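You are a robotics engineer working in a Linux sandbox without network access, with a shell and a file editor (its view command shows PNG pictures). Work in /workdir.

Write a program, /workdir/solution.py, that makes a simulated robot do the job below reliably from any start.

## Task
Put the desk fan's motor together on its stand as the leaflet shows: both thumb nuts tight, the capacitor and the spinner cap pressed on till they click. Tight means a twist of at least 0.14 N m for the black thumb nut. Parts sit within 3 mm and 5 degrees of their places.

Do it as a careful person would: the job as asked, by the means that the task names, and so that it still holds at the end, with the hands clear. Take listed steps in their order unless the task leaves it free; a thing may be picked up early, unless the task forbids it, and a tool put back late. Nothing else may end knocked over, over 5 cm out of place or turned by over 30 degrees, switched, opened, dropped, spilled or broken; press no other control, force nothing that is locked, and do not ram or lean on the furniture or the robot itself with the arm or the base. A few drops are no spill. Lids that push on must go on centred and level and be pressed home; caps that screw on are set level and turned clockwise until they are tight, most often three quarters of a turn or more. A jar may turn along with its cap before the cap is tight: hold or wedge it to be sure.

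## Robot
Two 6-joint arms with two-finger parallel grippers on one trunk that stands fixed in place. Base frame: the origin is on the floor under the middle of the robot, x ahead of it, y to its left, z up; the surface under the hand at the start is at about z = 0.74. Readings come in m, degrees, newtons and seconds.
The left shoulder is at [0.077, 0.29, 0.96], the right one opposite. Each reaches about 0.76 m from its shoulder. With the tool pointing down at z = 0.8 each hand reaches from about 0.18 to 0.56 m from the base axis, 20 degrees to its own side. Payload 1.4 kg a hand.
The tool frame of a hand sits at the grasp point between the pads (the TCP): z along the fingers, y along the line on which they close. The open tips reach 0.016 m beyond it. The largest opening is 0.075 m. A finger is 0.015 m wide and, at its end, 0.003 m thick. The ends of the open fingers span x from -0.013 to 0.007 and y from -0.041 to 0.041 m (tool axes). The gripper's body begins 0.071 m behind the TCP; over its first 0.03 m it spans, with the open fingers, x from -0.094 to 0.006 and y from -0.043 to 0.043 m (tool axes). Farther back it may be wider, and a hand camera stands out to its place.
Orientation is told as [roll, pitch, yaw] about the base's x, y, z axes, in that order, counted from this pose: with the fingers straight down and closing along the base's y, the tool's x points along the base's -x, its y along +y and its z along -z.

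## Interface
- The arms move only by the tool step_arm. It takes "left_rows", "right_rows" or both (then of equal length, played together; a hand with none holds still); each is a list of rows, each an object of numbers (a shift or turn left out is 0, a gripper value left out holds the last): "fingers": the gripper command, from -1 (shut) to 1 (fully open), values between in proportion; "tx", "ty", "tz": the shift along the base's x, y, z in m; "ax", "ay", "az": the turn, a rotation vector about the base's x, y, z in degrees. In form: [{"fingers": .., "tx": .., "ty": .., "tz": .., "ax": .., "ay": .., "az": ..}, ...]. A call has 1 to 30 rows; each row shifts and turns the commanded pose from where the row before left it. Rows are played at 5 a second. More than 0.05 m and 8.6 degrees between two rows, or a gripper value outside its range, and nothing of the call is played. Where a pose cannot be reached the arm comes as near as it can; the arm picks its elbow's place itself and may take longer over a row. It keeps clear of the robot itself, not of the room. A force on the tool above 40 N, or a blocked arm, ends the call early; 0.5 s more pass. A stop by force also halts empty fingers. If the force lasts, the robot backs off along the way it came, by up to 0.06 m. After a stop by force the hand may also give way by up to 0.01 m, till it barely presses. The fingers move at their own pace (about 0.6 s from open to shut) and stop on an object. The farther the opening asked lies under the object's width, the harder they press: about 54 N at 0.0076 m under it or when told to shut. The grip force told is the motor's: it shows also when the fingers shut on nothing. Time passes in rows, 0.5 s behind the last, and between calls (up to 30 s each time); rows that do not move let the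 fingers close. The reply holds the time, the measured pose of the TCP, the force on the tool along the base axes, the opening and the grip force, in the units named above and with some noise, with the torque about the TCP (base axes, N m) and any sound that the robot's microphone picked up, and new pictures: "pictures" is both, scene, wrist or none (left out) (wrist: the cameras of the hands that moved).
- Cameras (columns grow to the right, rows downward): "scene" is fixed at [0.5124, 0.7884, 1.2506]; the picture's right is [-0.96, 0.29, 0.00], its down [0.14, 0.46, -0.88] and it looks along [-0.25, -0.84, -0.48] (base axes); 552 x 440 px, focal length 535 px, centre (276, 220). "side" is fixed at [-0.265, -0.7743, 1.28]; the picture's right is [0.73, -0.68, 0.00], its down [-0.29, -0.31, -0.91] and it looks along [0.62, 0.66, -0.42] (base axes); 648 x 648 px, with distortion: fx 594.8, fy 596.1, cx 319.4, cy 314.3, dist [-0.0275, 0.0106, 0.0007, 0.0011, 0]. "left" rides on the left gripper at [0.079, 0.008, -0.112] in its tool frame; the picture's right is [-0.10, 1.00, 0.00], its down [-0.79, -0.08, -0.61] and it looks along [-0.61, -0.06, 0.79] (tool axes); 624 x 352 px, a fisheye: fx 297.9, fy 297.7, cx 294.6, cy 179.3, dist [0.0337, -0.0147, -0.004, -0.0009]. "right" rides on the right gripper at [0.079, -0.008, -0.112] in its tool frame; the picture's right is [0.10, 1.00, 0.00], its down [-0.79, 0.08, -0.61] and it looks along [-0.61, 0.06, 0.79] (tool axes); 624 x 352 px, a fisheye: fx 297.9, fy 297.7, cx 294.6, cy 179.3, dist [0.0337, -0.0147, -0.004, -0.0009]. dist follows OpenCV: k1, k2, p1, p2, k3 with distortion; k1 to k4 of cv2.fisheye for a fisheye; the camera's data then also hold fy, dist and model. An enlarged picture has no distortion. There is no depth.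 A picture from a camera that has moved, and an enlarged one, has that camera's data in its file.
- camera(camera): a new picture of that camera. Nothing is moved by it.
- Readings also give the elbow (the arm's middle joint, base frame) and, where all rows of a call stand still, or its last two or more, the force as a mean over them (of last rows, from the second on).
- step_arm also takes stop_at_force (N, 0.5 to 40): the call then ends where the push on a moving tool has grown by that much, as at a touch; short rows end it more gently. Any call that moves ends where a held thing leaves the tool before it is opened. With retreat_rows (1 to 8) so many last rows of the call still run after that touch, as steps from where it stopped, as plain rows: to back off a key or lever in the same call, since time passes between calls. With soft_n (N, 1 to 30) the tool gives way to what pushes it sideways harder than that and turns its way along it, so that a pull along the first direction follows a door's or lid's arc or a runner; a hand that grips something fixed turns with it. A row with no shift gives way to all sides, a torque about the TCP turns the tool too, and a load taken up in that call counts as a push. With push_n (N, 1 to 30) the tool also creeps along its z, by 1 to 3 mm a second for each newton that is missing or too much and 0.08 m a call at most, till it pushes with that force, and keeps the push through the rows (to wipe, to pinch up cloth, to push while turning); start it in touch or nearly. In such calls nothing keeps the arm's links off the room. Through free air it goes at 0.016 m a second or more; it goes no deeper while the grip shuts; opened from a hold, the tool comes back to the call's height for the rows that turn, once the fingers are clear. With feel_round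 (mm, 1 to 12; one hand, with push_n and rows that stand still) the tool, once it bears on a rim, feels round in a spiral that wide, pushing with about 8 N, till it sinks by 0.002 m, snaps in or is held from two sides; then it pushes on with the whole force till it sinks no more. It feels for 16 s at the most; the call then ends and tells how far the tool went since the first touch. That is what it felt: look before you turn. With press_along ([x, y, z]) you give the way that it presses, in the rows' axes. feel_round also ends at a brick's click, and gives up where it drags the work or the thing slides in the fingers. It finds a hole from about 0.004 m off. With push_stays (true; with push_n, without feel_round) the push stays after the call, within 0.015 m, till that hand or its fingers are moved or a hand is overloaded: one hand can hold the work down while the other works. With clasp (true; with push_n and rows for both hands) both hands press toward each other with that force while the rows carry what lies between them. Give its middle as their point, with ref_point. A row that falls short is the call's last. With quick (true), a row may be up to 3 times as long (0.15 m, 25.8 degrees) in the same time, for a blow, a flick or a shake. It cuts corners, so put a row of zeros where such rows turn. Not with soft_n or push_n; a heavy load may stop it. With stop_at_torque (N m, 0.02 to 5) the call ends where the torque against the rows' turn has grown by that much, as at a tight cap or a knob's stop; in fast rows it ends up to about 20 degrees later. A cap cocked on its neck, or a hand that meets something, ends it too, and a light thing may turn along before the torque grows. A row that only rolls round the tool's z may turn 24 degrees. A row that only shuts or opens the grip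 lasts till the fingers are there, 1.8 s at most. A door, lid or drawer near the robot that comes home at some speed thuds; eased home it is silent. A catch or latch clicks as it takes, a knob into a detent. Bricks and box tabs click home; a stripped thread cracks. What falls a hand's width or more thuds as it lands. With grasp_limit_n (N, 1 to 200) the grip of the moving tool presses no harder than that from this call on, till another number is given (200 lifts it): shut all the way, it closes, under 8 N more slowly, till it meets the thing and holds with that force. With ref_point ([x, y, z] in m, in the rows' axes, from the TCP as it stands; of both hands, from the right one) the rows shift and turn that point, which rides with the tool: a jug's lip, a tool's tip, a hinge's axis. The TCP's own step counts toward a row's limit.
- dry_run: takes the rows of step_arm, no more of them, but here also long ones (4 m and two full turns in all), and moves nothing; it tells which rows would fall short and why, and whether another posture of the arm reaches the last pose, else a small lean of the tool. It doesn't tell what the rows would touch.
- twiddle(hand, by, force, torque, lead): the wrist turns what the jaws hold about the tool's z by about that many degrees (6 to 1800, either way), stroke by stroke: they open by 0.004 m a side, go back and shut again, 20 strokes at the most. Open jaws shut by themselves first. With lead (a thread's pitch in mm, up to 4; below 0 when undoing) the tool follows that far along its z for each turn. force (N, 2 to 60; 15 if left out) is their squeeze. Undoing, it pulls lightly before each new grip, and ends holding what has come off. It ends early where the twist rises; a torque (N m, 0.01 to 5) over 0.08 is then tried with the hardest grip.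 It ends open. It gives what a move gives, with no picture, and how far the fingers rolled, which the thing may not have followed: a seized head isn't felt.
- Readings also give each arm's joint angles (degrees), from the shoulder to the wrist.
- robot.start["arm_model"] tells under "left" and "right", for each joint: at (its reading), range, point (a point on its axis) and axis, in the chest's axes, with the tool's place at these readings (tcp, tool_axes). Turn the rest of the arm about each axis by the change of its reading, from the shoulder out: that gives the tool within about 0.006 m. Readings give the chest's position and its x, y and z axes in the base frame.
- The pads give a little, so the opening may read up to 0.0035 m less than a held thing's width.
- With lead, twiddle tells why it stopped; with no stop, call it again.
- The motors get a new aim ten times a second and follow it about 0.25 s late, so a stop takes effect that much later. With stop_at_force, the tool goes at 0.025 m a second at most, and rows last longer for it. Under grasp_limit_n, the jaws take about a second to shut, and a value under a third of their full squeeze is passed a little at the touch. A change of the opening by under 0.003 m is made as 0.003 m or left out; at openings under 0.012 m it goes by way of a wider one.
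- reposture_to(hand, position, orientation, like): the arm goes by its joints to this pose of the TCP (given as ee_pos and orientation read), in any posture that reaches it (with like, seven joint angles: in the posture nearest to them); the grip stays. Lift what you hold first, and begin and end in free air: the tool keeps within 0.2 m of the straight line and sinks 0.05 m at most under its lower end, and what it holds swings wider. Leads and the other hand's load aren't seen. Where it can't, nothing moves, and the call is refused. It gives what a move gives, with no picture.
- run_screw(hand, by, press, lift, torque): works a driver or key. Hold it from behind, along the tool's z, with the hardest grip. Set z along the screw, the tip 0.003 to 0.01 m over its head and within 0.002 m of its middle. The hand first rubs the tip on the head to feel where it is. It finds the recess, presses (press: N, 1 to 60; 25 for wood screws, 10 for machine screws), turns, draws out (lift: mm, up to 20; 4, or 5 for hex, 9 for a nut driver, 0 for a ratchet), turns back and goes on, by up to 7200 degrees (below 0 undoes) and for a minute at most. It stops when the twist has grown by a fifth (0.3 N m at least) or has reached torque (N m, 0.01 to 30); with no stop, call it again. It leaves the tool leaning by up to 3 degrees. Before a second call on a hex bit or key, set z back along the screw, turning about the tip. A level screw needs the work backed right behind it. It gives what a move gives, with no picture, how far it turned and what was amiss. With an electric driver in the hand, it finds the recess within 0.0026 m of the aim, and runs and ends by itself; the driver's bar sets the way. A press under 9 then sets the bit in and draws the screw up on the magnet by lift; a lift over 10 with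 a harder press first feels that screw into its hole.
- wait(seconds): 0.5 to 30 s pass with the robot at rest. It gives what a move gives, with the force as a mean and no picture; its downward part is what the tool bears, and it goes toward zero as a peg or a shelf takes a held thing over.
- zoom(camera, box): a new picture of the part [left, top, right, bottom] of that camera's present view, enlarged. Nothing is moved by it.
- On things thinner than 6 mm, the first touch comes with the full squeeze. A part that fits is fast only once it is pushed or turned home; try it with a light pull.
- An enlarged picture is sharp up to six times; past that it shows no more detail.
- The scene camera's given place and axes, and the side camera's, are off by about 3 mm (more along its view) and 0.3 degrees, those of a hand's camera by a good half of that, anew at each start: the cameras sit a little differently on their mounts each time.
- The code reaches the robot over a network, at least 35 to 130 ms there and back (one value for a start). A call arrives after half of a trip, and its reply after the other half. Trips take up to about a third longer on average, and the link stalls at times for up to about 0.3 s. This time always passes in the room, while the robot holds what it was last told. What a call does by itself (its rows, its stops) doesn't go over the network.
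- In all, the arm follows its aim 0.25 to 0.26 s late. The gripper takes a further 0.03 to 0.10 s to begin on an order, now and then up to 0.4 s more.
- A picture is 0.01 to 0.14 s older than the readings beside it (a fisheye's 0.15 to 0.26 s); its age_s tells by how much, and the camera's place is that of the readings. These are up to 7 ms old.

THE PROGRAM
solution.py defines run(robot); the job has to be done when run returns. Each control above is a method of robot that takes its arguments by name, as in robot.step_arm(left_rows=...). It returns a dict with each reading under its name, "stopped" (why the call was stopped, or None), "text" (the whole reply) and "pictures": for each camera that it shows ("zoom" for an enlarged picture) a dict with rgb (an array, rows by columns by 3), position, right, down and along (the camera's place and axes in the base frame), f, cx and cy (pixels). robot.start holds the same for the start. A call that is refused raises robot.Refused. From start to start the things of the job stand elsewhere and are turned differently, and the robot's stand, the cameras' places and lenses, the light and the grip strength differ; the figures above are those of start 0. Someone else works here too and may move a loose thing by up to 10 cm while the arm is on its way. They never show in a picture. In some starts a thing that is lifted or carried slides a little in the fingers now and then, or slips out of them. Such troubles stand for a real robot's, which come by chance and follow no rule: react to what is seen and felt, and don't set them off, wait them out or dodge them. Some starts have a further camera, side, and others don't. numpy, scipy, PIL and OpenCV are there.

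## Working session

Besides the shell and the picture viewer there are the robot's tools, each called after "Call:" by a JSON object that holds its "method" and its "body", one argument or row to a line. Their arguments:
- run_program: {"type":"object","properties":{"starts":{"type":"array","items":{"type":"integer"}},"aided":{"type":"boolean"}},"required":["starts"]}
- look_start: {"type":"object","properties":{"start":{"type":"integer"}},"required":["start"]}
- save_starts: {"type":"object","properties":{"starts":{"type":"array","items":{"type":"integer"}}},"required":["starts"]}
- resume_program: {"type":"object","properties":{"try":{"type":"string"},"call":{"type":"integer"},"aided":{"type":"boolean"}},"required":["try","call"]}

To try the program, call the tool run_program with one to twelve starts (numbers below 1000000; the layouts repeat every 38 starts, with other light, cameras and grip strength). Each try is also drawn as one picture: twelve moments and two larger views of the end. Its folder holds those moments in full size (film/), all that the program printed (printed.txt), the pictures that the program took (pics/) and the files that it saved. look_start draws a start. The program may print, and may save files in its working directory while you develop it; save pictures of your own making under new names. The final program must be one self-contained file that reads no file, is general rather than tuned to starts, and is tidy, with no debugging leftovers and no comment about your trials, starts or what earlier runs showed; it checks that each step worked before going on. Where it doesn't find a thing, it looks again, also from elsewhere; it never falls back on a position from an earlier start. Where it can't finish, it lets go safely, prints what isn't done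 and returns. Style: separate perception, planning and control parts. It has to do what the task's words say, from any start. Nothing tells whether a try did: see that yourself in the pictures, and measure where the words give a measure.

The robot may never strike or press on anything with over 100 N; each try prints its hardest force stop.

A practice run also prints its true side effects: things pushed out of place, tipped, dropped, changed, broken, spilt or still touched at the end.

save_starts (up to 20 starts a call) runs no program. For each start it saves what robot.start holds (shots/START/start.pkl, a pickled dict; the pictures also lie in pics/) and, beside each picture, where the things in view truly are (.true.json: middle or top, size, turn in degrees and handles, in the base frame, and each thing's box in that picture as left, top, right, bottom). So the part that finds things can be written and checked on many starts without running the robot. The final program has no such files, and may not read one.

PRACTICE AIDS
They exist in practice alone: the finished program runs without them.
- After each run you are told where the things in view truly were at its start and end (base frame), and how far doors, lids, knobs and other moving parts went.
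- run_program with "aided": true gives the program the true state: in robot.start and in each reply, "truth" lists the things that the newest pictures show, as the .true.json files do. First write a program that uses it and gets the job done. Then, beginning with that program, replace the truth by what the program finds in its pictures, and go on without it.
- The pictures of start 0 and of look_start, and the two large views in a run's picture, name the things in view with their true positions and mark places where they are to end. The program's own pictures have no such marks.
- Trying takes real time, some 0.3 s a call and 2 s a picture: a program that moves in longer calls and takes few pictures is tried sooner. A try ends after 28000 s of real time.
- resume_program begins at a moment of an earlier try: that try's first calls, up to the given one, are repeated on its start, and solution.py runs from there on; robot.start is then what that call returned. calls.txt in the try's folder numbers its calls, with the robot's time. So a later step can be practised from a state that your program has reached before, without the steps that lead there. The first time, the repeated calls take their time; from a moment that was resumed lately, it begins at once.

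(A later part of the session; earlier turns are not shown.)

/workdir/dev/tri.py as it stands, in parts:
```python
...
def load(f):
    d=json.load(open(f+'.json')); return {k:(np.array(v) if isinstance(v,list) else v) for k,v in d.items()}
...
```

```bash
cd /workdir && cat src/00_head.py src/10_solid.py src/20_fit.py
```

```text
"""Puts the desk fan's motor together on its stand, in the order of the leaflet.

The parts of the program, from top to bottom:
  geometry    rotations and rigid poses (4 x 4 matrices, metres)
  shapes      the stand, the parts and the hand as convex solids with round holes
  perception  finds the parts by colour and fits their shapes to the edges in the pictures
  arm model   kinematics, and the error of the readings as learnt from the pictures
  planning    chooses views, grasps and paths that are in reach and clear
  control     moves the arms and takes the pictures
  the job     the steps of the leaflet, each checked before the next
"""
import itertools

import cv2
import numpy as np
from scipy.spatial import ConvexHull
from scipy.spatial.transform import Rotation

MM = 0.001
UP = np.array([0.0, 0.0, 1.0])


# ======================================================================================
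# Geometry
# ======================================================================================

def unit(v):
    v = np.asarray(v, float)
    return v / np.maximum(np.linalg.norm(v, axis=-1, keepdims=True), 1e-12)


def turn(vector):
    """Rotation matrix of a rotation vector in radians."""
    return cv2.Rodrigues(np.asarray(vector, float).reshape(3, 1))[0]


def turn_vector(rotation):
    return Rotation.from_matrix(rotation).as_rotvec()


def about(axis, degrees):
    return turn(unit(axis) * np.radians(degrees))


def yawed(degrees):
    return about(UP, degrees)


def swing(a, b):
    """The smallest rotation that takes direction a to direction b."""
    a, b = unit(a), unit(b)
    axis = np.cross(a, b)
    if np.linalg.norm(axis) < 1e-9:
        axis = np.cross(a, np.eye(3)[np.argmin(np.abs(a))])
    return about(axis, angle_between(a, b))


def angle_between(a, b):
    return float(np.degrees(np.arccos(np.clip(unit(a) @ unit(b), -1, 1))))


def heading(v):
    return float(np.degrees(np.arctan2(v[1], v[0])))


def wrap(degrees, period=360.0):
    return (degrees + period / 2) % period - period / 2


def pose(position=(0, 0, 0), rotation=None):
    out = np.eye(4)
    out[:3, 3] = position
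    if rotation is not None:
        out[:3, :3] = rotation
    return out


def inverse(T):
    return pose(-T[:3, :3].T @ T[:3, 3], T[:3, :3].T)


def carry(T, points):
    return np.asarray(points, float) @ T[:3, :3].T + T[:3, 3]


def shifted(T, shift):
    return pose(T[:3, 3] + shift, T[:3, :3])


def nudged(T, twist):
    """T shifted by twist[:3] and turned about its own origin by twist[3:]."""
    return pose(T[:3, 3] + twist[:3], turn(twist[3:]) @ T[:3, :3])


def twist_between(A, B):
    """The twist with nudged(A, twist) == B."""
    return np.r_[B[:3, 3] - A[:3, 3], turn_vector(B[:3, :3] @ A[:3, :3].T)]


def tilt_of(T):
    return angle_between(T[:3, 2], UP)


# ======================================================================================
# Shapes
# ======================================================================================

class Solid:
    """A convex body, given by points in mm, with round holes (x, y, radius) along z.

    It keeps points on its edges with the normals of the two faces that meet there. An edge
    shows in a picture where it is sharp or where it lies on the outline. A solid of weight 0
    only hides what is behind it.
    """

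    def __init__(self, points, holes=(), weight=1.0, spacing=1.5):
        points = np.asarray(points, float) * MM
        hull = ConvexHull(points)
        self.corners = points[hull.vertices]
        self.planes = hull.equations[np.unique(hull.equations.round(6) + 0.0, axis=0, return_index=True)[1]]
        self.holes = np.array(holes, float).reshape(-1, 3) * MM
        self.centre = (points.min(0) + points.max(0)) / 2
        self.radius = np.linalg.norm(points - self.centre, axis=1).max()
        self.weight = weight
        normals = hull.equations[:, :3]
        lines = []
        for face, (triangle, neighbours) in enumerate(zip(hull.simplices, hull.neighbors)):
            for k, other in enumerate(neighbours):
                if other > face and normals[face] @ normals[other] < 1 - 1e-8:
                    lines.append((points[triangle[k - 1]], points[triangle[k - 2]], normals[face], normals[other]))
        for x, y, r in self.holes:
            count = int(np.clip(r / MM * 6, 20, 60))
            for side, z in ((1, points[:, 2].max()), (-1, points[:, 2].min())):
                rim = ring(r * (1 + 3.3 / count ** 2), z, x, y, count)
                for a, b in zip(rim, np.roll(rim, 1, axis=0)):
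                    lines.append((a, b, side * UP, unit([x, y, z] - (a + b) / 2)))
        rows = []
        for a, b, first, second in lines if weight else []:
            length = np.linalg.norm(b - a)
            count = int(np.ceil(length / (spacing * MM)))
            rows += [np.r_[a + (b - a) * (k + 0.5) / count, (b - a) / length, first, second, weight * length / count]
                     for k in range(count)]
        self.edges = np.array(rows).reshape(-1, 13)

    def blocks(self, points, eye):
        """Whether the body stands between each point and the eye."""
        rays = eye - points
        lengths = np.linalg.norm(rays, axis=1)
        rays = rays / lengths[:, None]
        result = np.zeros(len(points), bool)
        near = np.flatnonzero(np.linalg.norm(np.cross(self.centre - points, rays), axis=1) < self.radius)
        if len(near) == 0:
            return result
        start, rays = points[near], rays[near]
        slope = rays @ self.planes[:, :3].T
        height = start @ self.planes[:, :3].T + self.planes[:, 3] + 0.08 * MM
        reach = -height / np.where(np.abs(slope) < 1e-9, 1e-9, slope)
        enter = np.maximum(np.where(slope < -1e-9, reach, -np.inf).max(1), 0.0)
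        leave = np.minimum(np.where(slope >= -1e-9, reach, np.inf).min(1), lengths[near])
        hit = leave > enter
        leave = np.where(hit, leave, enter)
        for x, y, r in self.holes:
            ends = [np.linalg.norm((start + rays * t[:, None])[:, :2] - (x, y), axis=1) for t in (enter, leave)]
            hit &= np.maximum(*ends) > r + 0.08 * MM
        result[near] = hit
        return result

    def distance(self, points):
        """A lower bound of each point's distance from the body; negative inside."""
        return (points @ self.planes[:, :3].T + self.planes[:, 3]).max(1)


class Shape:
    """A rigid thing made of solids."""

    def __init__(self, solids):
        self.solids = list(solids)
        self.corners = np.vstack([s.corners for s in self.solids])
        edges = np.vstack([s.edges for s in self.solids])
        self.points, self.tangents = edges[:, 0:3], edges[:, 3:6]
        self.first, self.second, self.lengths = edges[:, 6:9], edges[:, 9:12], edges[:, 12]
        self.sharp = np.einsum("ij,ij->i", self.first, self.second) < 0.75

    def blocks(self, points, eye):
        hidden = np.zeros(len(points), bool)
        for solid in self.solids:
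            free = np.flatnonzero(~hidden)
            hidden[free] = solid.blocks(points[free], eye)
        return hidden

    def distance(self, points):
        return np.min([solid.distance(points) for solid in self.solids], axis=0)

    def edges_seen_from(self, eye):
        """Indices of the edge points that show from the eye (given in the shape's own frame)."""
        rays = eye - self.points
        first = np.einsum("ij,ij->i", rays, self.first) > 0
        second = np.einsum("ij,ij->i", rays, self.second) > 0
        index = np.flatnonzero((first != second) | (self.sharp & first))
        return index[~self.blocks(self.points[index], eye)]


def ring(radius, z, x=0.0, y=0.0, count=36):
    angles = (np.arange(count) + 0.5) * 2 * np.pi / count
    return np.c_[x + radius * np.cos(angles), y + radius * np.sin(angles), np.full(count, z)]


def lathe(profile, x=0.0, y=0.0, bore=0.0, count=36, **options):
    """A round solid from (radius, z) pairs."""
    points = np.vstack([ring(r * (1 + 3.3 / count ** 2), z, x, y, count) for r, z in profile])
    return Solid(points, [(x, y, bore)] if bore else (), **options)


def cylinder(radius, bottom, top, x=0.0, y=0.0, **options):
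    return lathe([(radius, bottom), (radius, top)], x, y, **options)


def box(xs, ys, zs, **options):
    return Solid(list(itertools.product(xs, ys, zs)), **options)


def slab(half, corner, bottom, top, **options):
    """A square plate with rounded corners."""
    spots = itertools.product((corner - half, half - corner), repeat=2)
    return Solid(np.vstack([ring(corner * 1.008, z, x, y, 24) for x, y in spots for z in (bottom, top)]), **options)


def rounded_box(xs, ys, zs, radius, **options):
    ball = np.vstack([ring(np.cos(a), np.sin(a), count=12) for a in np.radians(np.arange(-75, 76, 30))])
    ball = radius * ball / np.abs(ball).max(0)
    spots = itertools.product(*[(low + radius, high - radius) for low, high in (xs, ys, zs)])
    return Solid(np.vstack([ball + spot for spot in spots]), **options)


# ======================================================================================
# Perception
# ======================================================================================

class Picture:
    """A picture with its lens and the pose of its camera (x right, y down, z ahead)."""

    def __init__(self, data):
        self.rgb = data.get("rgb")
        axes = np.array([data["right"], data["down"], data["along"]], float).T
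        self.pose = pose(data["position"], Rotation.from_matrix(axes).as_matrix())
        self.focal = np.array([data["f"], data.get("fy", data["f"])], float)
        self.centre = np.array([data["cx"], data["cy"]], float) - 0.5
        self.fisheye = data.get("model") == "fisheye"
        self.dist = np.array(data.get("dist", np.zeros(5)), float)
        self.size = np.array(self.rgb.shape[1::-1])
        self.blockers = []
        self._gradients = {}

    @property
    def eye(self):
        return self.pose[:3, 3]

    def _bend(self, r):
        """Distance from the picture's centre, in focal lengths, of a ray r = tan(angle) off the axis."""
        k = self.dist
        if self.fisheye:
            a = np.arctan(r)
            return a * (1 + k[0] * a ** 2 + k[1] * a ** 4 + k[2] * a ** 6 + k[3] * a ** 8)
        return r * (1 + k[0] * r ** 2 + k[1] * r ** 4)

    def project(self, points):
        local = (np.atleast_2d(points) - self.eye) @ self.pose[:3, :3]
        flat = local[:, :2] / np.maximum(local[:, 2:], 1e-4)
        r = np.maximum(np.linalg.norm(flat, axis=1, keepdims=True), 1e-9)
        return self.centre + self.focal * flat * self._bend(r) / r

    def rays(self, pixels):
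        flat = (np.atleast_2d(pixels) - self.centre) / self.focal
        bent = np.maximum(np.linalg.norm(flat, axis=1, keepdims=True), 1e-9)
        table = np.tan(np.linspace(0, 1.4, 4000))
        r = np.interp(bent, self._bend(table), table)
        return unit(np.c_[flat * r / bent, np.ones(len(flat))]) @ self.pose[:3, :3].T

    def at_height(self, pixels, z):
        """Where the rays through these pixels meet the level z."""
        rays = self.rays(pixels)
        return self.eye + rays * (z - self.eye[2]) / np.minimum(rays[:, 2:], -0.02)

    def contains(self, pixels, margin=2):
        return np.all((pixels >= margin) & (pixels <= self.size - 1 - margin), axis=1)

    def pixels_per_metre(self, point):
        across = unit(np.cross(point - self.eye, self.pose[:3, 1]))
        return float(np.linalg.norm(np.diff(self.project([point, point + MM * across]), axis=0)) / MM)

    def hidden(self, points, others=()):
        """Whether the hands or the other things, as (shape, pose), hide these points."""
        result = np.zeros(len(points), bool)
        for shape, T in list(self.blockers) + list(others):
            back = inverse(T)
            result |= shape.blocks(carry(back, points), carry(back, self.eye))
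        return result

    def gradients(self, blur=1.0):
        """Products of the colour gradients (xx, xy, yy), in units of the picture's grain."""
        if blur not in self._gradients:
            image = cv2.GaussianBlur(np.sqrt(self.rgb.astype(np.float32) + 12), (0, 0), blur)
            gx = cv2.Scharr(image, cv2.CV_32F, 1, 0, scale=1 / 32)
            gy = cv2.Scharr(image, cv2.CV_32F, 0, 1, scale=1 / 32)
            tensor = np.dstack([(gx * gx).sum(2), (gx * gy).sum(2), (gy * gy).sum(2)])
            grain = max(np.percentile(tensor[::3, ::3, 0] + tensor[::3, ::3, 2], 35), (0.025 / blur) ** 2)
            self._gradients[blur] = (tensor / grain).astype(np.float32)
        return self._gradients[blur]


def edge_strength(tensor, normals):
    """From 0 to 1: how clearly the picture has an edge across these normals. Also the plain gradient."""
    nx, ny = normals[..., 0], normals[..., 1]
    across = np.maximum(tensor[..., 0] * nx * nx + 2 * tensor[..., 1] * nx * ny + tensor[..., 2] * ny * ny, 1e-9)
    aligned = across / (tensor[..., 0] + tensor[..., 2] + 1e-6)
    return across / (across + 12.0) * np.clip((aligned - 0.7) / 0.2, 0, 1), np.sqrt(across)


class Outline:
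    """The edges of a shape at a pose as they would show in a picture."""

    def __init__(self, picture, shape, T, others=(), most=700):
        index = shape.edges_seen_from(carry(inverse(T), picture.eye))
        pixels = picture.project(carry(T, shape.points[index]))
        whole = shape.lengths[index].sum()
        index = index[picture.contains(pixels, 3)]
        index = index[~picture.hidden(carry(T, shape.points[index]), others)]
        self.share = shape.lengths[index].sum() / max(whole, 1e-9)
        self.index = index[::1 + len(index) // most]
        self.picture, self.shape = picture, shape
        self.place(T)

    def place(self, T):
        self.points = carry(T, self.shape.points[self.index])
        self.pixels = self.picture.project(self.points)
        tangents = self.shape.tangents[self.index] @ T[:3, :3].T
        along = self.picture.project(self.points + 1e-4 * tangents) - self.pixels
        self.normals = unit(along[:, ::-1] * (1, -1))
        self.weights = np.linalg.norm(along, axis=1) / 1e-4 * self.shape.lengths[self.index]

    def slopes(self):
        """How far each edge point moves across its edge, in pixels for a metre along each axis."""
        moved = [self.picture.project(self.points + 1e-4 * axis) - self.pixels for axis in np.eye(3)]
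        return np.einsum("kij,ij->ik", np.array(moved), self.normals) / 1e-4

    def matches(self, reach, blur=1.0):
        """Offsets and strengths of the picture's edges along each normal, within reach pixels."""
        steps = np.arange(-np.ceil(reach) - 1, np.ceil(reach) + 1.1, max(0.5, blur / 2))
        grid = (self.pixels[:, None] + steps[None, :, None] * self.normals[:, None]).astype(np.float32)
        tensor = cv2.remap(self.picture.gradients(blur), grid[..., 0], grid[..., 1], cv2.INTER_LINEAR)
        strength, size = edge_strength(tensor, self.normals[:, None])
        before, here, after = size[:, :-2], size[:, 1:-1], size[:, 2:]
        peak = (here > before) & (here >= after)
        finer = 0.5 * (before - after) / np.minimum(before - 2 * here + after, -1e-9)
        strength = np.where(peak, strength[:, 1:-1] * (here / (size.max(1, keepdims=True) + 1e-9)) ** 0.3, 0)
        offsets = steps[1:-1] + np.where(peak, finer, 0) * (steps[1] - steps[0])
        best = np.argsort(-strength, axis=1)[:, :4]
        return np.take_along_axis(offsets, best, 1), np.take_along_axis(strength, best, 1)

    def support(self, tolerance=1.2):
        """For each edge point, from 0 to 1: how well the picture bears it out."""
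        offsets, strength = self.matches(3 * tolerance)
        return (strength * np.exp(-0.5 * (offsets / tolerance) ** 2)).max(1)


class Fit:
    """A pose found in pictures, how well its edges are borne out (score, 0 to 1), the share of them
    that is in view, and the information matrix of its twist."""

    def __init__(self, T, score=0.0, share=0.0, information=None):
        self.pose, self.score, self.share = T, score, share
        self.information = np.zeros((6, 6)) if information is None else information


def spread(shift, tilt, spin=None, frame=None):
    """Information matrix of a twist that is known to within shift (m), tilt and spin (degrees)."""
    turns = np.broadcast_to(tilt, 2).tolist() + [tilt if spin is None else spin]
    sigma = np.r_[np.broadcast_to(shift, 3), np.radians(turns)]
    axes = np.kron(np.eye(2), np.eye(3) if frame is None else frame)
    return axes @ np.diag(sigma ** -2.0) @ axes.T


def fit_edges(pictures, shape, T, reach, belief=None, others=()):
    """Moves the shape from the pose T, which is up to reach (m) off, onto the edges in the pictures.

    belief is (pose, information matrix): what is known of the pose without the pictures.
    """
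    believed, firmness = belief or (T, spread(0.03, 15))
    scales = [picture.pixels_per_metre(T[:3, 3]) for picture in pictures]
    widths = [max(reach * max(scales) / 2, 1.5)]
    while widths[-1] > 0.9:
        widths.append(max(widths[-1] * 0.55, 0.8))
    outlines, information = [], np.zeros((6, 6))
    for stage, widest in enumerate(widths + [0.8]):
        if stage % 2 == 0 or stage == len(widths):
            outlines = [Outline(picture, shape, T, others) for picture in pictures]
        terms = []
        for outline, scale in zip(outlines, scales):
            if len(outline.index) < 8:
                continue
            width = max(widest * scale / max(scales), 0.8)
            outline.place(T)
            slopes = outline.slopes()
            jacobian = np.c_[slopes, np.cross(outline.points - T[:3, 3], slopes)]
            terms.append((jacobian, outline.weights, width, *outline.matches(2.5 * width, 2.0 if width > 4 else 1.0)))
        if not terms:
            return Fit(T)
        twist, lead = np.zeros(6), twist_between(T, believed)
        for _ in range(8):
            information, pull = np.zeros((6, 6)), firmness @ lead
            for jacobian, weights, width, offsets, strength in terms:
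                odds = strength * np.exp(-0.5 * ((offsets - (jacobian @ twist)[:, None]) / width) ** 2)
                odds *= (weights / (12 * width ** 2) / (odds.sum(1) + 0.15))[:, None]
                information += jacobian.T @ (jacobian * odds.sum(1)[:, None])
                pull += jacobian.T @ (odds * offsets).sum(1)
            twist = np.linalg.solve(information + firmness, pull)
        T = nudged(T, twist)
    outlines = [outline for outline in outlines if len(outline.index) >= 8]
    for outline in outlines:
        outline.place(T)
    score = np.average(np.concatenate([outline.support() for outline in outlines]),
                       weights=np.concatenate([outline.weights for outline in outlines]))
    return Fit(T, float(score), max(outline.share for outline in outlines), information)


def slide_outlines(picture, shape, guesses, reach, others=(), keep=4, grain=0.5 * MM):
    """Slides the outline of each guess over the picture by up to reach (m); gives the best poses."""
    scale = picture.pixels_per_metre(guesses[0][:3, 3])
    cell = max(2, int(round(grain * scale)))
    span = int(np.ceil(reach * scale / cell))
    tensor = picture.gradients(1.0 if cell < 4 else 2.0)
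    maps = []
    for angle in np.arange(12) * np.pi / 12:
        strength, size = edge_strength(tensor, np.array([np.cos(angle), np.sin(angle)], np.float32))
        strength = cv2.dilate(strength * size / (size + 4), np.ones((cell + 1, cell + 1), np.uint8))
        strength = cv2.GaussianBlur(strength[cell // 2::cell, cell // 2::cell], (0, 0), 0.7)
        maps.append(np.pad(strength - 0.6 * cv2.blur(strength, (11, 11)), span + 1))
    found = []
    for T in guesses:
        outline = Outline(picture, shape, T, others, most=260)
        if len(outline.index) < 12:
            continue
        bins = np.round(np.arctan2(outline.normals[:, 1], outline.normals[:, 0]) * 12 / np.pi).astype(int) % 12
        total = np.zeros((2 * span + 1, 2 * span + 1), np.float32)
        for (u, v), k, weight in zip((outline.pixels // cell).astype(int) + 1, bins, outline.weights):
            total += np.float32(weight) * maps[k][v:v + 2 * span + 1, u:u + 2 * span + 1]
        v, u = np.unravel_index(total.argmax(), total.shape)
        old, new = picture.rays(picture.project(T[:3, 3]) + [(0, 0), ((u - span) * cell, (v - span) * cell)])
        moved = pose(picture.eye + new * np.linalg.norm(T[:3, 3] - picture.eye), swing(old, new) @ T[:3, :3])
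        found.append((total.max() / outline.weights.sum() * outline.share ** 0.3, moved))
    return [T for _, T in sorted(found, key=lambda item: -item[0])[:keep]]
```

```bash
cd /workdir && cat dev/base.py dev/e4.py dev/lib.py dev/m_stand.py dev/m_parts.py
```

```text
import numpy as np, time, pickle, os
from scipy.spatial.transform import Rotation as Rot
np.set_printoptions(precision=4,suppress=True,linewidth=200)
R0=np.diag([-1.,1,-1])
def rpy(r,p,y): return Rot.from_euler('xyz',[r,p,y],degrees=True).as_matrix()@R0
def rv(R): return Rot.from_matrix(R).as_rotvec(degrees=True)
def ex(v): return Rot.from_rotvec(v,degrees=True).as_matrix()
class Rec:
    def __init__(s,robot):
        s.r=robot; s.log=[]; s.last=dict(robot.start); s.n=0; s.add('start',{},robot.start)
    def add(s,name,kw,rep):
        d={k:v for k,v in rep.items() if k!='pictures'}
        d['pictures']={c:{k:v for k,v in p.items() if k!='rgb'} for c,p in rep.get('pictures',{}).items()}
        s.log.append((s.n,name,kw,d))
    def call(s,name,**kw):
        s.n+=1
        rep=getattr(s.r,name)(**kw); s.add(name,kw,rep); s.last.update(rep); return rep
    def save(s): pickle.dump(s.log,open('log.pkl','wb'))
    def pose(s,h): return np.array(s.last[h+'_ee_pos']),rpy(*s.last[h+'_orientation'])
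    def rows(s,dp,dr,n=None,fingers=None,hold=0):
        n=n or max(1,int(np.ceil(max(np.linalg.norm(dp)/0.03,np.linalg.norm(dr)/7))))
        row=dict(zip(['tx','ty','tz','ax','ay','az'],[float(x)/n for x in list(dp)+list(dr)]))
        if fingers is not None: row['fingers']=fingers
        return [dict(row) for _ in range(n)]+[{} for _ in range(hold)]
    def step(s,h,dp,dr=(0,0,0),n=None,fingers=None,hold=0,**kw):
        return s.call('step_arm',**{h+'_rows':s.rows(dp,dr,n,fingers,hold)},**kw)
    def goto(s,h,p,R,**kw):
        p0,Rc=s.pose(h)
        return s.step(h,np.array(p)-p0,rv(R@Rc.T),**kw)
def project(pic,P):
    Rm=np.array([pic['right'],pic['down'],pic['along']]); c=(np.atleast_2d(P)-pic['position'])@Rm.T
    if pic.get('model')=='fisheye':
        r=np.hypot(c[:,0],c[:,1]); th=np.arctan2(r,c[:,2]); k=pic['dist']
        td=th*(1+k[0]*th**2+k[1]*th**4+k[2]*th**6+k[3]*th**8)
        return np.c_[pic['cx']+pic['f']*td*c[:,0]/np.maximum(r,1e-9),pic['cy']+pic['fy']*td*c[:,1]/np.maximum(r,1e-9)]
    return np.c_[pic['cx']+pic['f']*c[:,0]/c[:,2],pic['cy']+pic.get('fy',pic['f'])*c[:,1]/c[:,2]]
class Kin:
    J=[0,1,3,4,5,6]
    def __init__(s,m,chest=(0,0,0.96)):
        s.at=np.array(m['at'])[s.J];s.P=np.array(m['point'])[s.J]+chest;s.A=np.array(m['axis'])[s.J];s.A/=np.linalg.norm(s.A,axis=1)[:,None]
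        s.tcp=np.array(m['tcp'])+chest;s.R=Rot.from_matrix(np.array(m['tool_axes']).T).as_matrix();s.lim=np.array(m['range'])[s.J]
    def fk(s,q):
        R=np.eye(3);t=np.zeros(3);pts=[];axs=[]
        for i in range(6):
            pts.append(R@s.P[i]+t);axs.append(R@s.A[i])
            Ri=ex(s.A[i]*(q[i]-s.at[i]))
            t=t+R@(s.P[i]-Ri@s.P[i]);R=R@Ri
        return R@s.tcp+t,R@s.R,np.array(pts),np.array(axs)
    def ik(s,p,R,q0=None):
        q=np.array([0,30,70,60,90,0.]) if q0 is None else np.array(q0,float)
        for it in range(60):
            pp,RR,pts,axs=s.fk(q)
            e=np.r_[p-pp,np.radians(rv(R@RR.T))*0.2]
            if np.linalg.norm(e)<1e-5: break
            Jm=np.r_[np.cross(axs,pp-pts).T,axs.T*0.2]
            dq=np.degrees(Jm.T@np.linalg.solve(Jm@Jm.T+1e-5*np.eye(6),e))
            q=np.clip(q+dq*min(1,20/np.abs(dq).max()),s.lim[:,0]+2,s.lim[:,1]-2)
        return q,np.linalg.norm(e)
CAMP={'left':np.array([0.079,0.008,-0.112]),'right':np.array([0.079,-0.008,-0.112])}
def tool_R(yaw,tilt): return ex([0,0,yaw])@ex([0,-tilt,0])@R0
def look_pose(h,target,dist,yaw,tilt,off=18):
    R=tool_R(yaw,tilt); a=np.radians(37.7-off)
    d=np.array([-np.sin(a),0,np.cos(a)])
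    return np.array(target)-R@(CAMP[h]+dist*d),R
def lowest(p,R):
    pts=np.array([[0,0.04,0.016],[0,-0.04,0.016],[-0.094,0.045,-0.06],[-0.094,-0.045,-0.06],[0.1,0,-0.095]])
    return (pts@R.T+p)[:,2].min()
def run(robot):
    r=Rec(robot); T={}; t00=time.time()
    for t in robot.start['truth']: T.setdefault(t['name'],[]).append(t)
    K={h:Kin(robot.start['arm_model'][h]) for h in ('left','right')}
    cmd={h:r.pose(h) for h in K}; rng=np.random.default_rng(int(abs(robot.start['left_ee_pos'][0])*1e4)); data=[]
    def Q(h): return K[h].ik(*r.pose(h),np.array(r.last[h+'_joint angles'])[Kin.J])[0]
    def play(h,qs,hold=0,**kw):
        rows=[]
        for q in qs:
            p,R=K[h].fk(q)[:2]; p0,Rc=cmd[h]; rows+=r.rows(p-p0,rv(R@Rc.T),n=int(np.ceil(max(np.linalg.norm(p-p0)/0.049,np.linalg.norm(rv(R@Rc.T))/8.5,1e-9)))); cmd[h]=(p,R)
        rows+=[{}]*hold
        for i in range(0,len(rows),30):
            rep=r.call('step_arm',**{h+'_rows':rows[i:i+30]},**kw)
            if 'reach' in rep['text'] or rep['stopped']: print('SHORT',rep['text'].split('\n')[-1][:100],rep['stopped']); cmd[h]=r.pose(h); return
    def goq(h,q,hold=2):
        q0=K[h].ik(*cmd[h],Q(h))[0]; n=int(np.ceil(np.abs(q-q0).max()/6))+1
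        play(h,[q0+(q-q0)*(i+1)/n for i in range(n)],hold)
    def cam(h,p,R):
        pic=dict(robot.start['pictures'][h]); R0_=rpy(*robot.start[h+'_orientation'])
        for k in('right','down','along'): pic[k]=R@R0_.T@pic[k]
        pic['position']=p+R@CAMP[h]; return pic
    c=np.array(T['blue motor stand'][0]['centre'])-[0,0,0.015]
    park={'left':K['left'].ik(np.array([0.27,0.45,0.98]),tool_R(20,0))[0],'right':K['right'].ik(np.array([0.27,-0.45,0.98]),tool_R(-20,0))[0]}
    try:
        for h,o,sg in (('left','right',1),('right','left',-1)):
            goq(o,park[o]); views=[]
            while len(views)<11:
                p=np.array([rng.uniform(.22,.55),sg*rng.uniform(-0.12,.36),rng.uniform(.87,1.0)]); R=ex([0,0,rng.uniform(-120,120)])@ex([rng.normal()*10,0,0])@tool_R(0,rng.uniform(-25,45))
                pic=cam(h,p,R); u=project(pic,c)[0]; d=np.linalg.norm(pic['position']-c)
                if not(130<u[0]<460 and 45<u[1]<115 and d<0.42 and pic['position'][0]>0.2 and (c-pic['position'])@pic['along']>0 and lowest(p,R)>0.865): continue
                q,e=K[h].ik(p,R)
                pts=np.array([[0,0,0],[-0.094,0.045,-0.06],[-0.094,-0.045,-0.06],[0.1,0,-0.11]])@R.T+p
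                if e<1e-4 and pts[:,0].max()<T['small fan parts board'][0]['centre'][0]+0.19 and pts[:,0].min()>0.19: views.append(q)
            while views:
                q0=Q(h); q=views.pop(int(np.argmin([np.abs(v-q0).max() for v in views]))); t0=time.time(); s0=r.last['time_s']; goq(h,q); t1=time.time()
                p,R=r.pose(h); az=np.arctan2(p[1]-0.3*sg,p[0]-0.06); Rc=ex(3.5*np.array([-np.sin(az),np.cos(az),0]))
                pic=cam(h,p,Rc@R); u=project(pic,c)[0]; w=298*0.085/np.linalg.norm(pic['position']-c)+12
                r.call('zoom',camera=h,box=[int(b) for b in [max(0,u[0]-w),max(0,u[1]-w),min(624,u[0]+w),min(352,u[1]+w)]])
                data.append((round(t1-t0,1),round(r.last['time_s']-s0,1),round(time.time()-t1,1)))
        print(time.ctime(t00),time.ctime(),np.sum(data,0))
    finally: r.save()
import glob,json,os,sys,pickle
import numpy as np, cv2
from PIL import Image
np.set_printoptions(precision=4,suppress=True,linewidth=200)
for f in sorted(glob.glob('/workdir/src/*.py')): exec(compile(open(f).read(),f,'exec'),globals())
sys.path.insert(0,'/workdir/dev')
from mont import mont
def loadpic(f):
    f=f.replace('.png','')
    d=json.load(open(f+'.json')); d['rgb']=np.array(Image.open(f+'.png').convert('RGB')); p=Picture(d); p.name=f; return p
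def draw(pic,items,k=1,crop=None):
    im=cv2.resize(pic.rgb,None,fx=k,fy=k,interpolation=cv2.INTER_CUBIC); allp=[]
    for shape,T,*oth in items:
        o=Outline(pic,shape,T,oth[0] if oth else (),most=5000)
        if len(o.index)==0: continue
        s=o.support(); allp.append(o.pixels)
        for u,q in zip(o.pixels,s):
            cv2.circle(im,tuple(int(x) for x in ((u+0.5)*k-0.5)*16),10,(0,255,0) if q>0.4 else (255,0,255),-1,cv2.LINE_AA,4)
    if crop and allp:
        a=np.vstack(allp)*k; c=(a.min(0)+a.max(0))/2; w=int((a.max(0)-a.min(0)).max()/2+crop)
        im=cv2.getRectSubPix(im,(2*w,2*w),tuple(float(x) for x in c.round()+0.5))
    return im
from ba import *
import time
par=dict(x0=-59.5,x1=85.5,hy=55,pz=12,pr=2,sh=31,sc=5,sz=15,wz=20,wi=27.5,wo=29.5,wl=22,po=26,pR=5,pt=35,sr=2.5,st=86,R=11.5,Ri=7.5,Rz=22,cx=61,co=11,ci=8,cy=22,cyi=19,ca=9,cz=20)
def build(p):
    globals().update({'_'+k:v for k,v in p.items()})
    S=[rounded_box((_x0,_x1),(-_hy,_hy),(0,_pz),_pr),slab(_sh,_sc,_pz,_sz),cylinder(_R,_sz,_Rz,bore=_Ri,count=48)]
    for s in(1,-1):
        S+=[box((s*_wi,s*_wo),(-_wl,_wl),(_sz,_wz)),box((-_wl,_wl),(s*_wi,s*_wo),(_sz,_wz))]
        S+=[cylinder(_pR,_sz,_pt,s*_po,t*_po) for t in (1,-1)]
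        S+=[lathe([(_sr,_pt)]+[(_sr*np.cos(a),_st-_sr+_sr*np.sin(a)) for a in np.radians([0,20,40,60,80])],s*_po,s*_po,count=24)]
        S+=[box((_cx-_co,_cx+_co),(s*_cyi,s*_cy),(_pz,_cz))]+[box((_cx+t*_ci,_cx+t*_co),(s*_ca,s*_cyi),(_pz,_cz)) for t in (1,-1)]
    return Shape(S)
if __name__=='__main__':
    P='runs/005_start0/pics/'
    pics=[loadpic(f) for f in ['runs/004_start0/pics/063_zoom']+[P+n+'_zoom' for n in ['005','008','011','015','018','022']]]
    t=time.time();sh=build(par);print(time.time()-t,len(sh.points))
    Ts=[]
    for p in pics:
        T=pose([0.4,-0.017,0.74],yawed(69))@pose([-0.013,0,0])
        gs=[pose(p.eye+(T[:3,3]-p.eye)*s,yawed(a)@T[:3,:3]) for s in (0.92,0.96,1,1.04,1.08) for a in (-4,0,4)]
        t=time.time();c=slide_outlines(p,sh,gs,0.045,grain=0.001);t1=time.time()
        fs=[fit_edges([p],sh,g,0.004) for g in c]; print([round(f.score,2) for f in fs],t1-t,time.time()-t1)
        Ts.append(max(fs,key=lambda f:f.score).pose)
    free=[k for k in par if k not in('hy','st')]
    par,Ts=ba(build,par,pics,Ts,free,iters=8,width=(3,3,2,2,1.2,0.8))
    sh=build(par)
    mont([draw(p,[(sh,T)],2,20) for p,T in zip(pics,Ts)][1:5],'v/m1.png',2,900)
    pickle.dump((par,Ts),open('dev/stand.pkl','wb'))
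from ba import *
P='runs/005_start0/pics/'
def dome(p):
    return [(p['R']*np.cos(a),p['h1']+(p['h']-p['h1'])*np.sin(a)) for a in np.radians([0,15,30,45,60,75,88])]
def sq(v): return [(x*v,y*v) for x in(1,-1) for y in (1,-1)]
M={
'bush':(dict(R=7,r=4.3,h=16),lambda p:Shape([cylinder(p['R'],0,p['h'],bore=p['r'],count=48)]),['r','h'],['026','030','033'],[0.361,0.157,0.748],np.eye(3)),
'nut':(dict(R=10,r=2.9,h=13),lambda p:Shape([cylinder(p['R'],0,p['h'],bore=p['r'],count=48)]),['r','h'],['038','041','045'],[0.373,0.288,0.748],np.eye(3)),
'capac':(dict(a=7,b=18,h=25,r=1),lambda p:Shape([rounded_box((-p['a'],p['a']),(-p['b'],p['b']),(0,p['h']),p['r'])]),['a','h','r'],['050','053','057'],[0.26,0.189,0.748],yawed(-90)),
'collar':(dict(R=7,r=4.4,h=11),lambda p:Shape([cylinder(p['R'],0,p['h'],bore=p['r'],count=48)]),['r','h'],['073','076','080'],[0.433,0.322,0.747],about([1,0,0],90)),
'rotor':(dict(R=17,z0=12,z1=32,s=4,z2=70,t=3,h=105,ch=1),lambda p:Shape([cylinder(p['R'],p['z0'],p['z1'],count=48),cylinder(p['s'],p['z1'],p['z2']),lathe([(p['t'],p['z2']),(p['t'],p['h']-p['ch']),(p['t']-p['ch'],p['h'])])]),['z0','z1','s','z2','t','ch'],['084','088','091'],[0.455,0.225,0.752],np.eye(3)),
'stator':(dict(H=31,c=5,h=20,b=18.5,o=25.5,r=3.2),lambda p:Shape([slab(p['H'],p['c'],0,p['h'],holes=[(x,y,p['r']) for x,y in sq(p['o'])]+[(0,0,p['b'])]),cylinder(27,p['h'],p['h']+7,bore=20,weight=0)]),['c','h','b','o','r'],['097','101','105','108'],[0.252,-0.223,0.753],about([0,1,0],0)@yawed(100)),
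'shell':(dict(H=31,c=5,z0=12,z1=15,o=25.5,r=3.2,b=4.5,B=9,z2=21,v=18,vr=3.5,L=5.5,w0=6),lambda p:Shape([slab(p['H'],p['c'],p['z0'],p['z1'],holes=[(x,y,p['r']) for x,y in sq(p['o'])]+[(p['v']*np.cos(a),p['v']*np.sin(a),p['vr']) for a in np.radians(np.arange(8)*45+22.5)]),cylinder(p['B'],p['z1'],p['z2'],bore=p['b'])]+[cylinder(p['L'],0,p['z0'],x,y) for x,y in sq(p['o'])]+[box((-21,21),(s*29.2,s*31),(p['w0'],p['z0'])) for s in(1,-1)]+[box((s*29.2,s*31),(-21,21),(p['w0'],p['z0'])) for s in(1,-1)]),['c','z0','z1','o','r','b','B','v','vr','L','w0'],['112','115','118'],[0.2,-0.393,0.745],yawed(-174)),
'hub':(dict(R=15,r=3.2,h=26),lambda p:Shape([cylinder(p['R'],0,p['h'],bore=p['r'],count=48)]),['r','R'],['122','125','129','132'],[0.427,-0.38,0.748],np.eye(3)),
}
if __name__=='__main__':
  out=[];res={}
  for n in sys.argv[1:]:
    par,build,free,ids,c,R=M[n]; sh=build(par); pics=[loadpic(P+i+'_zoom') for i in ids]; Ts=[]
    for p in pics:
        T=pose(c,R)
        tl=[np.eye(3)]+[about([np.cos(a),np.sin(a),0],t) for t in ((8,16) if n in('stator','shell') else (6,)) for a in np.radians(np.arange(0,360,45))]
        gs=[pose(p.eye+(T[:3,3]-p.eye)*s,yawed(a)@t@T[:3,:3]) for s in (0.88,0.92,0.96,1,1.04) for t in tl for a in ((-4,0,4) if n in('stator','shell') else (0,))]
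        cs=slide_outlines(p,sh,gs,0.04,grain=0.0007,keep=8)
        fs=[fit_edges([p],sh,g,0.003) for g in cs]; print(n,[round(f.score,2) for f in fs])
        Ts.append(max(fs,key=lambda f:f.score).pose)
    par,Ts=ba(build,par,pics,Ts,free,iters=9,width=(6,5,4,3,2,1.2,0.8))
    sh=build(par); out+=[draw(p,[(sh,T)],2,20) for p,T in zip(pics,Ts)][:4]
    pickle.dump((par,Ts),open(f'dev/{n}.pkl','wb'))
  mont(out,'v/m1.png',5,380)
```

```bash
cd /workdir && ls runs/007_start0/pics | head -60 | tr '\n' ' '; cat runs/007_start0/printed.txt; python3 - <<'E'
import pickle,numpy as np
np.set_printoptions(precision=4,suppress=True,linewidth=200)
L=pickle.load(open('runs/007_start0/log.pkl','rb'))
print([(n,name) for n,name,kw,d in L])
d=L[0][3]
for k,v in d.items():
    if k not in('truth','text'): print(k,v)
for t in d['truth']: print(t)
print(pickle.load(open('dev/stand2.pkl','rb'))[0])
E
cat dev/ba.py
```

```text
000_left.json 000_left.png 000_right.json 000_right.png 000_scene.json 000_scene.png 000_side.json 000_side.png 004_zoom.json 004_zoom.png 006_zoom.json 006_zoom.png 008_zoom.json 008_zoom.png 011_zoom.json 011_zoom.png 013_zoom.json 013_zoom.png 015_zoom.json 015_zoom.png 018_zoom.json 018_zoom.png 020_zoom.json 020_zoom.png 023_zoom.json 023_zoom.png 025_zoom.json 025_zoom.png 028_zoom.json 028_zoom.png 032_zoom.json 032_zoom.png 034_zoom.json 034_zoom.png 036_zoom.json 036_zoom.png 039_zoom.json 039_zoom.png 041_zoom.json 041_zoom.png 044_zoom.json 044_zoom.png 046_zoom.json 046_zoom.png 049_zoom.json 049_zoom.png 051_zoom.json 051_zoom.png 054_zoom.json 054_zoom.png 056_zoom.json 056_zoom.png Fri Dec 25 08:46:36 2026 Fri Dec 25 08:49:47 2026 [110.   64.1  65.7]
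[(0, 'start'), (1, 'step_arm'), (2, 'step_arm'), (3, 'zoom'), (4, 'step_arm'), (5, 'zoom'), (6, 'step_arm'), (7, 'zoom'), (8, 'step_arm'), (9, 'zoom'), (10, 'step_arm'), (11, 'zoom'), (12, 'step_arm'), (13, 'zoom'), (14, 'step_arm'), (15, 'zoom'), (16, 'step_arm'), (17, 'zoom'), (18, 'step_arm'), (19, 'zoom'), (20, 'step_arm'), (21, 'zoom'), (22, 'step_arm'), (23, 'zoom'), (24, 'step_arm'), (25, 'step_arm'), (26, 'zoom'), (27, 'step_arm'), (28, 'zoom'), (29, 'step_arm'), (30, 'zoom'), (31, 'step_arm'), (32, 'zoom'), (33, 'step_arm'), (34, 'zoom'), (35, 'step_arm'), (36, 'zoom'), (37, 'step_arm'), (38, 'zoom'), (39, 'step_arm'), (40, 'zoom'), (41, 'step_arm'), (42, 'zoom'), (43, 'step_arm'), (44, 'zoom'), (45, 'step_arm'), (46, 'zoom')]
stopped None
time_s 0.0
left_ee_pos [0.3031, 0.1393, 0.985]
left_orientation [-0.8, -0.6, -0.1]
left_force [0.8, -0.2, 0.4]
left_moment [-0.02, 0.03, 0.0]
left_finger_gap 0.0751
left_grasp_force 0.1
left_joint angles [29.0, 11.6, 0.0, 90.6, 76.9, 89.6, 28.9]
left_elbow [0.1241, 0.265, 1.2191]
right_ee_pos [0.3088, -0.135, 0.9869]
right_orientation [0.4, -1.2, 0.2]
right_force [1.2, -0.6, 0.0]
right_moment [0.02, -0.01, 0.01]
right_finger_gap 0.0751
right_grasp_force 0.1
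right_joint angles [29.5, 12.9, 0.0, 88.5, 77.4, 90.2, 29.4]
right_elbow [0.129, -0.261, 1.2171]
chest position [-0.0001, 0.0001, 0.9599]
chest axes [[1.0, 0.0004, 0.0], [-0.0004, 1.0, 0.0], [0.0, 0.0, 1.0]]
arm_model {'left': {'at': [29.02, 11.59, 0.0, 90.57, 76.9, 89.57, 28.91], 'range': [[-148.0, 173.0], [-88.0, 118.0], [0.0, 0.0], [2.0, 175.0], [-88.0, 88.0], [2.0, 178.0], [-118.0, 118.0]], 'point': [[0.06, 0.3, -0.0409], [0.0775, 0.2903, 0.0], [0.0775, 0.2903, 0.0], [0.1238, 0.2645, 0.2586], [0.3443, 0.1422, 0.2657], [0.3799, 0.1225, 0.1924], [0.3458, 0.1411, 0.1564]], 'axis': [[0.0, 0.0, -1.0], [0.4852, 0.8744, 0.0], [0.0, 0.0, 0.0], [0.4852, 0.8744, 0.0], [0.4852, 0.8744, 0.0], [0.8743, -0.4851, 0.0166], [-0.0108, 0.0146, 0.9998]], 'slides': [False, False, False, False, False, False, False], 'tcp': [0.3032, 0.1393, 0.025], 'tool_axes': [[-0.9999, 0.0019, -0.0109], [0.0021, 0.9999, -0.0146], [0.0108, -0.0146, -0.9998]]}, 'right': {'at': [29.51, 12.85, 0.0, 88.51, 77.36, 90.22, 29.36], 'range': [[-148.0, 173.0], [-88.0, 118.0], [0.0, 0.0], [2.0, 175.0], [-88.0, 88.0], [2.0, 178.0], [-118.0, 118.0]], 'point': [[0.06, -0.3, -0.0409], [0.0774, -0.2901, 0.0], [0.0774, -0.2901, 0.0], [0.1285, -0.2612, 0.2574], [0.3478, -0.137, 0.2679], [0.3836, -0.1168, 0.1948], [0.35, -0.136, 0.1587]], 'axis': [[0.0, 0.0, 1.0], [-0.4926, 0.8702, 0.0], [0.0, 0.0, 0.0], [-0.4926, 0.8702, 0.0], [-0.4926, 0.8702, 0.0], [-0.87, -0.4925, -0.0223], [0.0213, 0.0077, -0.9997]], 'slides': [False, False, False, False, False, False, False], 'tcp': [0.3088, -0.1351, 0.0268], 'tool_axes': [[-0.9998, -0.0025, -0.0213], [-0.0027, 1.0, 0.0077], [0.0213, 0.0077, -0.9997]]}}
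pictures {'scene': {'position': array([0.5124, 0.7884, 1.2506]), 'right': array([-0.9577,  0.2877,  0.    ]), 'down': array([ 0.1376,  0.4583, -0.8781]), 'along': array([-0.2526, -0.841 , -0.4785]), 'f': 534.6, 'cx': 276.0, 'cy': 220.0, 'age_s': 0.08}, 'right': {'position': array([ 0.2282, -0.1442,  1.097 ]), 'right': array([-0.1009,  0.9949,  0.0052]), 'down': array([0.7726, 0.075 , 0.6304]), 'along': array([ 0.6268,  0.0676, -0.7763]), 'f': 297.9, 'cx': 294.6, 'cy': 179.3, 'fy': 297.7, 'dist': array([ 0.0337, -0.0147, -0.004 , -0.0009]), 'model': 'fisheye', 'age_s': 0.201}, 'left': {'position': array([0.2222, 0.1495, 1.0967]), 'right': array([ 0.0983,  0.9951, -0.0135]), 'down': array([ 0.7793, -0.0685,  0.6229]), 'along': array([ 0.6189, -0.0718, -0.7822]), 'f': 297.9, 'cx': 294.6, 'cy': 179.3, 'fy': 297.7, 'dist': array([ 0.0337, -0.0147, -0.004 , -0.0009]), 'model': 'fisheye', 'age_s': 0.213}, 'side': {'position': array([-0.265 , -0.7743,  1.28  ]), 'right': array([ 0.7319, -0.6814,  0.    ]), 'down': array([-0.2854, -0.3065, -0.9081]), 'along': array([ 0.6188,  0.6646, -0.4188]), 'f': 594.8, 'cx': 319.4, 'cy': 314.3, 'fy': 596.1, 'dist': array([-0.0275,  0.0106,  0.0007,  0.0011,  0.    ]), 'model': 'radial', 'age_s': 0.07}}
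{'name': 'blue motor stand', 'centre': [0.4, -0.017, 0.783], 'size': [0.145, 0.11, 0.086], 'yaw': 69.0, 'tilt': 0, 'foot_top_z': [0.74, 0.826]}
{'name': 'bronze bush', 'centre': [0.361, 0.157, 0.756], 'size': [0.014, 0.014, 0.016], 'yaw': 90.0, 'tilt': 0, 'foot_top_z': [0.748, 0.764]}
{'name': 'wound stator', 'centre': [0.252, -0.223, 0.763], 'size': [0.062, 0.062, 0.034], 'yaw': 100.0, 'tilt': 15, 'foot_top_z': [0.737, 0.79]}
{'name': 'rotor with its shaft', 'centre': [0.455, 0.225, 0.804], 'size': [0.034, 0.034, 0.105], 'yaw': -90.0, 'tilt': 0, 'foot_top_z': [0.752, 0.857]}
{'name': 'red fibre collar', 'centre': [0.433, 0.322, 0.746], 'size': [0.014, 0.014, 0.011], 'yaw': -2.0, 'tilt': 90, 'foot_top_z': [0.737, 0.756]}
{'name': 'front motor shell', 'centre': [0.2, -0.393, 0.755], 'size': [0.062, 0.062, 0.021], 'yaw': -174.0, 'tilt': 9, 'foot_top_z': [0.74, 0.77]}
{'name': 'teal fan blade', 'centre': [0.427, -0.38, 0.761], 'size': [0.153, 0.158, 0.026], 'yaw': 163.0, 'tilt': 0, 'foot_top_z': [0.748, 0.774]}
{'name': 'black thumb nut', 'centre': [0.373, 0.288, 0.754], 'size': [0.02, 0.02, 0.013], 'yaw': 81.0, 'tilt': 0, 'foot_top_z': [0.748, 0.761]}
{'name': 'black thumb nut', 'centre': [0.325, 0.189, 0.754], 'size': [0.02, 0.02, 0.013], 'yaw': -90.0, 'tilt': 0, 'foot_top_z': [0.748, 0.761]}
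{'name': 'yellow run capacitor', 'centre': [0.26, 0.189, 0.76], 'size': [0.014, 0.036, 0.025], 'yaw': -90.0, 'tilt': 0, 'foot_top_z': [0.748, 0.773]}
{'name': 'white spinner cap', 'centre': [0.224, 0.306, 0.754], 'size': [0.024, 0.024, 0.021], 'yaw': 163.0, 'tilt': 27, 'foot_top_z': [0.738, 0.771]}
{'name': 'small fan parts board', 'centre': [0.36, 0.225, 0.752], 'size': [0.14, 0.27, 0.024], 'yaw': -90.0, 'tilt': 0, 'foot_top_z': [0.74, 0.764]}
{'name': 'large fan parts board', 'centre': [0.365, -0.339, 0.744], 'size': [0.2, 0.29, 0.008], 'yaw': -94.0, 'tilt': 0, 'foot_top_z': [0.74, 0.748]}
{'name': 'fan motor leaflet', 'centre': [0.651, -0.118, 0.873], 'size': [0.42, 0.193, 0.265], 'yaw': -91.0, 'tilt': 0, 'foot_top_z': [0.74, 1.005]}
{'name': 'red t-shirt', 'centre': [0.641, 0.239, 0.772], 'corners': [[0.523, 0.192, 0.748], [0.597, 0.14, 0.742], [0.741, 0.31, 0.743], [0.692, 0.34, 0.744]], 'top_z': 0.851, 'own_corners': [[0.637, 0.318, 0.741], [0.645, 0.246, 0.741], [0.543, 0.19, 0.741], [0.718, 0.294, 0.741]], 'lies_open': 0.2, 'neck': [0.619, 0.155, 0.745]}
{'name': 'steel test chassis', 'centre': [0.53, 0.1, 1.391], 'size': [0.3, 0.15, 0.062], 'yaw': -90.0, 'tilt': 0, 'foot_top_z': [1.36, 1.422]}
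{'x0': -60, 'x1': np.float64(85.27367967773806), 'hy': np.float64(54.89559271627899), 'pz': 12, 'pr': np.float64(2.731595313781432), 'sh': np.float64(31.02167201208973), 'sc': np.float64(4.697671012609051), 'sz': np.float64(15.559854355049032), 'wz': np.float64(21.557192742158588), 'wi': np.float64(29.41941092511449), 'wo': np.float64(31.19858988753061), 'wl': np.float64(21.009069418626126), 'po': np.float64(25.647899697888583), 'pR': np.float64(5.16288612164439), 'pt': np.float64(35.01788520680405), 'sr': np.float64(2.391637643586157), 'st': np.float64(84.93408179742771), 'R': np.float64(11.979709795820302), 'Ri': np.float64(7.895447754395112), 'Rz': np.float64(22.942731424745173), 'cx': np.float64(60.33441384679051), 'co': np.float64(10.77915165835982), 'ci': np.float64(7.906634143549041), 'cy': np.float64(21.861947515325), 'cyi': np.float64(18.998342092727068), 'ca': np.float64(9.14168454206796), 'cz': np.float64(18.702721891088597)}
from lib import *
def ba(build,par,pics,Ts,free,iters=6,width=(3,2,1.2,0.8,0.8,0.8),others=None):
    """build(par)->Shape ; numeric derivative of the outline through nearest edge points"""
    from scipy.spatial import cKDTree
    par=dict(par); Ts=list(Ts)
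    for it in range(iters):
        sh=build(par); alt={}
        for n in free:
            p2=dict(par); p2[n]+=0.05; alt[n]=build(p2)
        D={}
        for n,s2 in alt.items():
            tr=cKDTree(np.c_[s2.points*1000,0.3*(s2.first+s2.second)])
            d,j=tr.query(np.c_[sh.points*1000,0.3*(sh.first+sh.second)])
            dv=s2.points[j]-sh.points; dv-=sh.tangents*np.sum(dv*sh.tangents,1)[:,None]
            dv[np.linalg.norm(dv,axis=1)>0.00012]=0
            D[n]=dv/0.05
        N=len(free)+6*len(pics); terms=[]; w=width[min(it,len(width)-1)]
        for i,(p,T) in enumerate(zip(pics,Ts)):
            o=Outline(p,sh,T,others[i] if others else (),most=5000); sl=o.slopes()
            J=np.zeros((len(sl),N)); J[:,len(free)+6*i:len(free)+6*i+6]=np.c_[sl,np.cross(o.points-T[:3,3],sl)]*0.001
            for k,n in enumerate(free): J[:,k]=np.sum(sl*(D[n][o.index]@T[:3,:3].T),1)
            terms.append((J,o.weights,*o.matches(2.5*w)))
        x=np.zeros(N)
        for _ in range(12):
            H=np.eye(N)*1e-3;g=np.zeros(N); H[:len(free),:len(free)]+=np.eye(len(free))*0.3
            for J,wt,off,st in terms:
                odds=st*np.exp(-0.5*((off-(J@x)[:,None])/w)**2); odds*=(wt/(12*w*w)/(odds.sum(1)+0.15))[:,None]
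                H+=J.T@(J*odds.sum(1)[:,None]); g+=J.T@(odds*off).sum(1)
            x=np.linalg.solve(H,g)
        for k,n in enumerate(free): par[n]+=x[k]
        Ts=[nudged(T,0.001*x[len(free)+6*i:len(free)+6*i+6]) for i,T in enumerate(Ts)]
    sd=np.sqrt(np.diag(np.linalg.inv(H)))
    print(' '.join(f'{n}={par[n]:.2f}({sd[k]:.2f})' for k,n in enumerate(free)))
    return par,Ts
```

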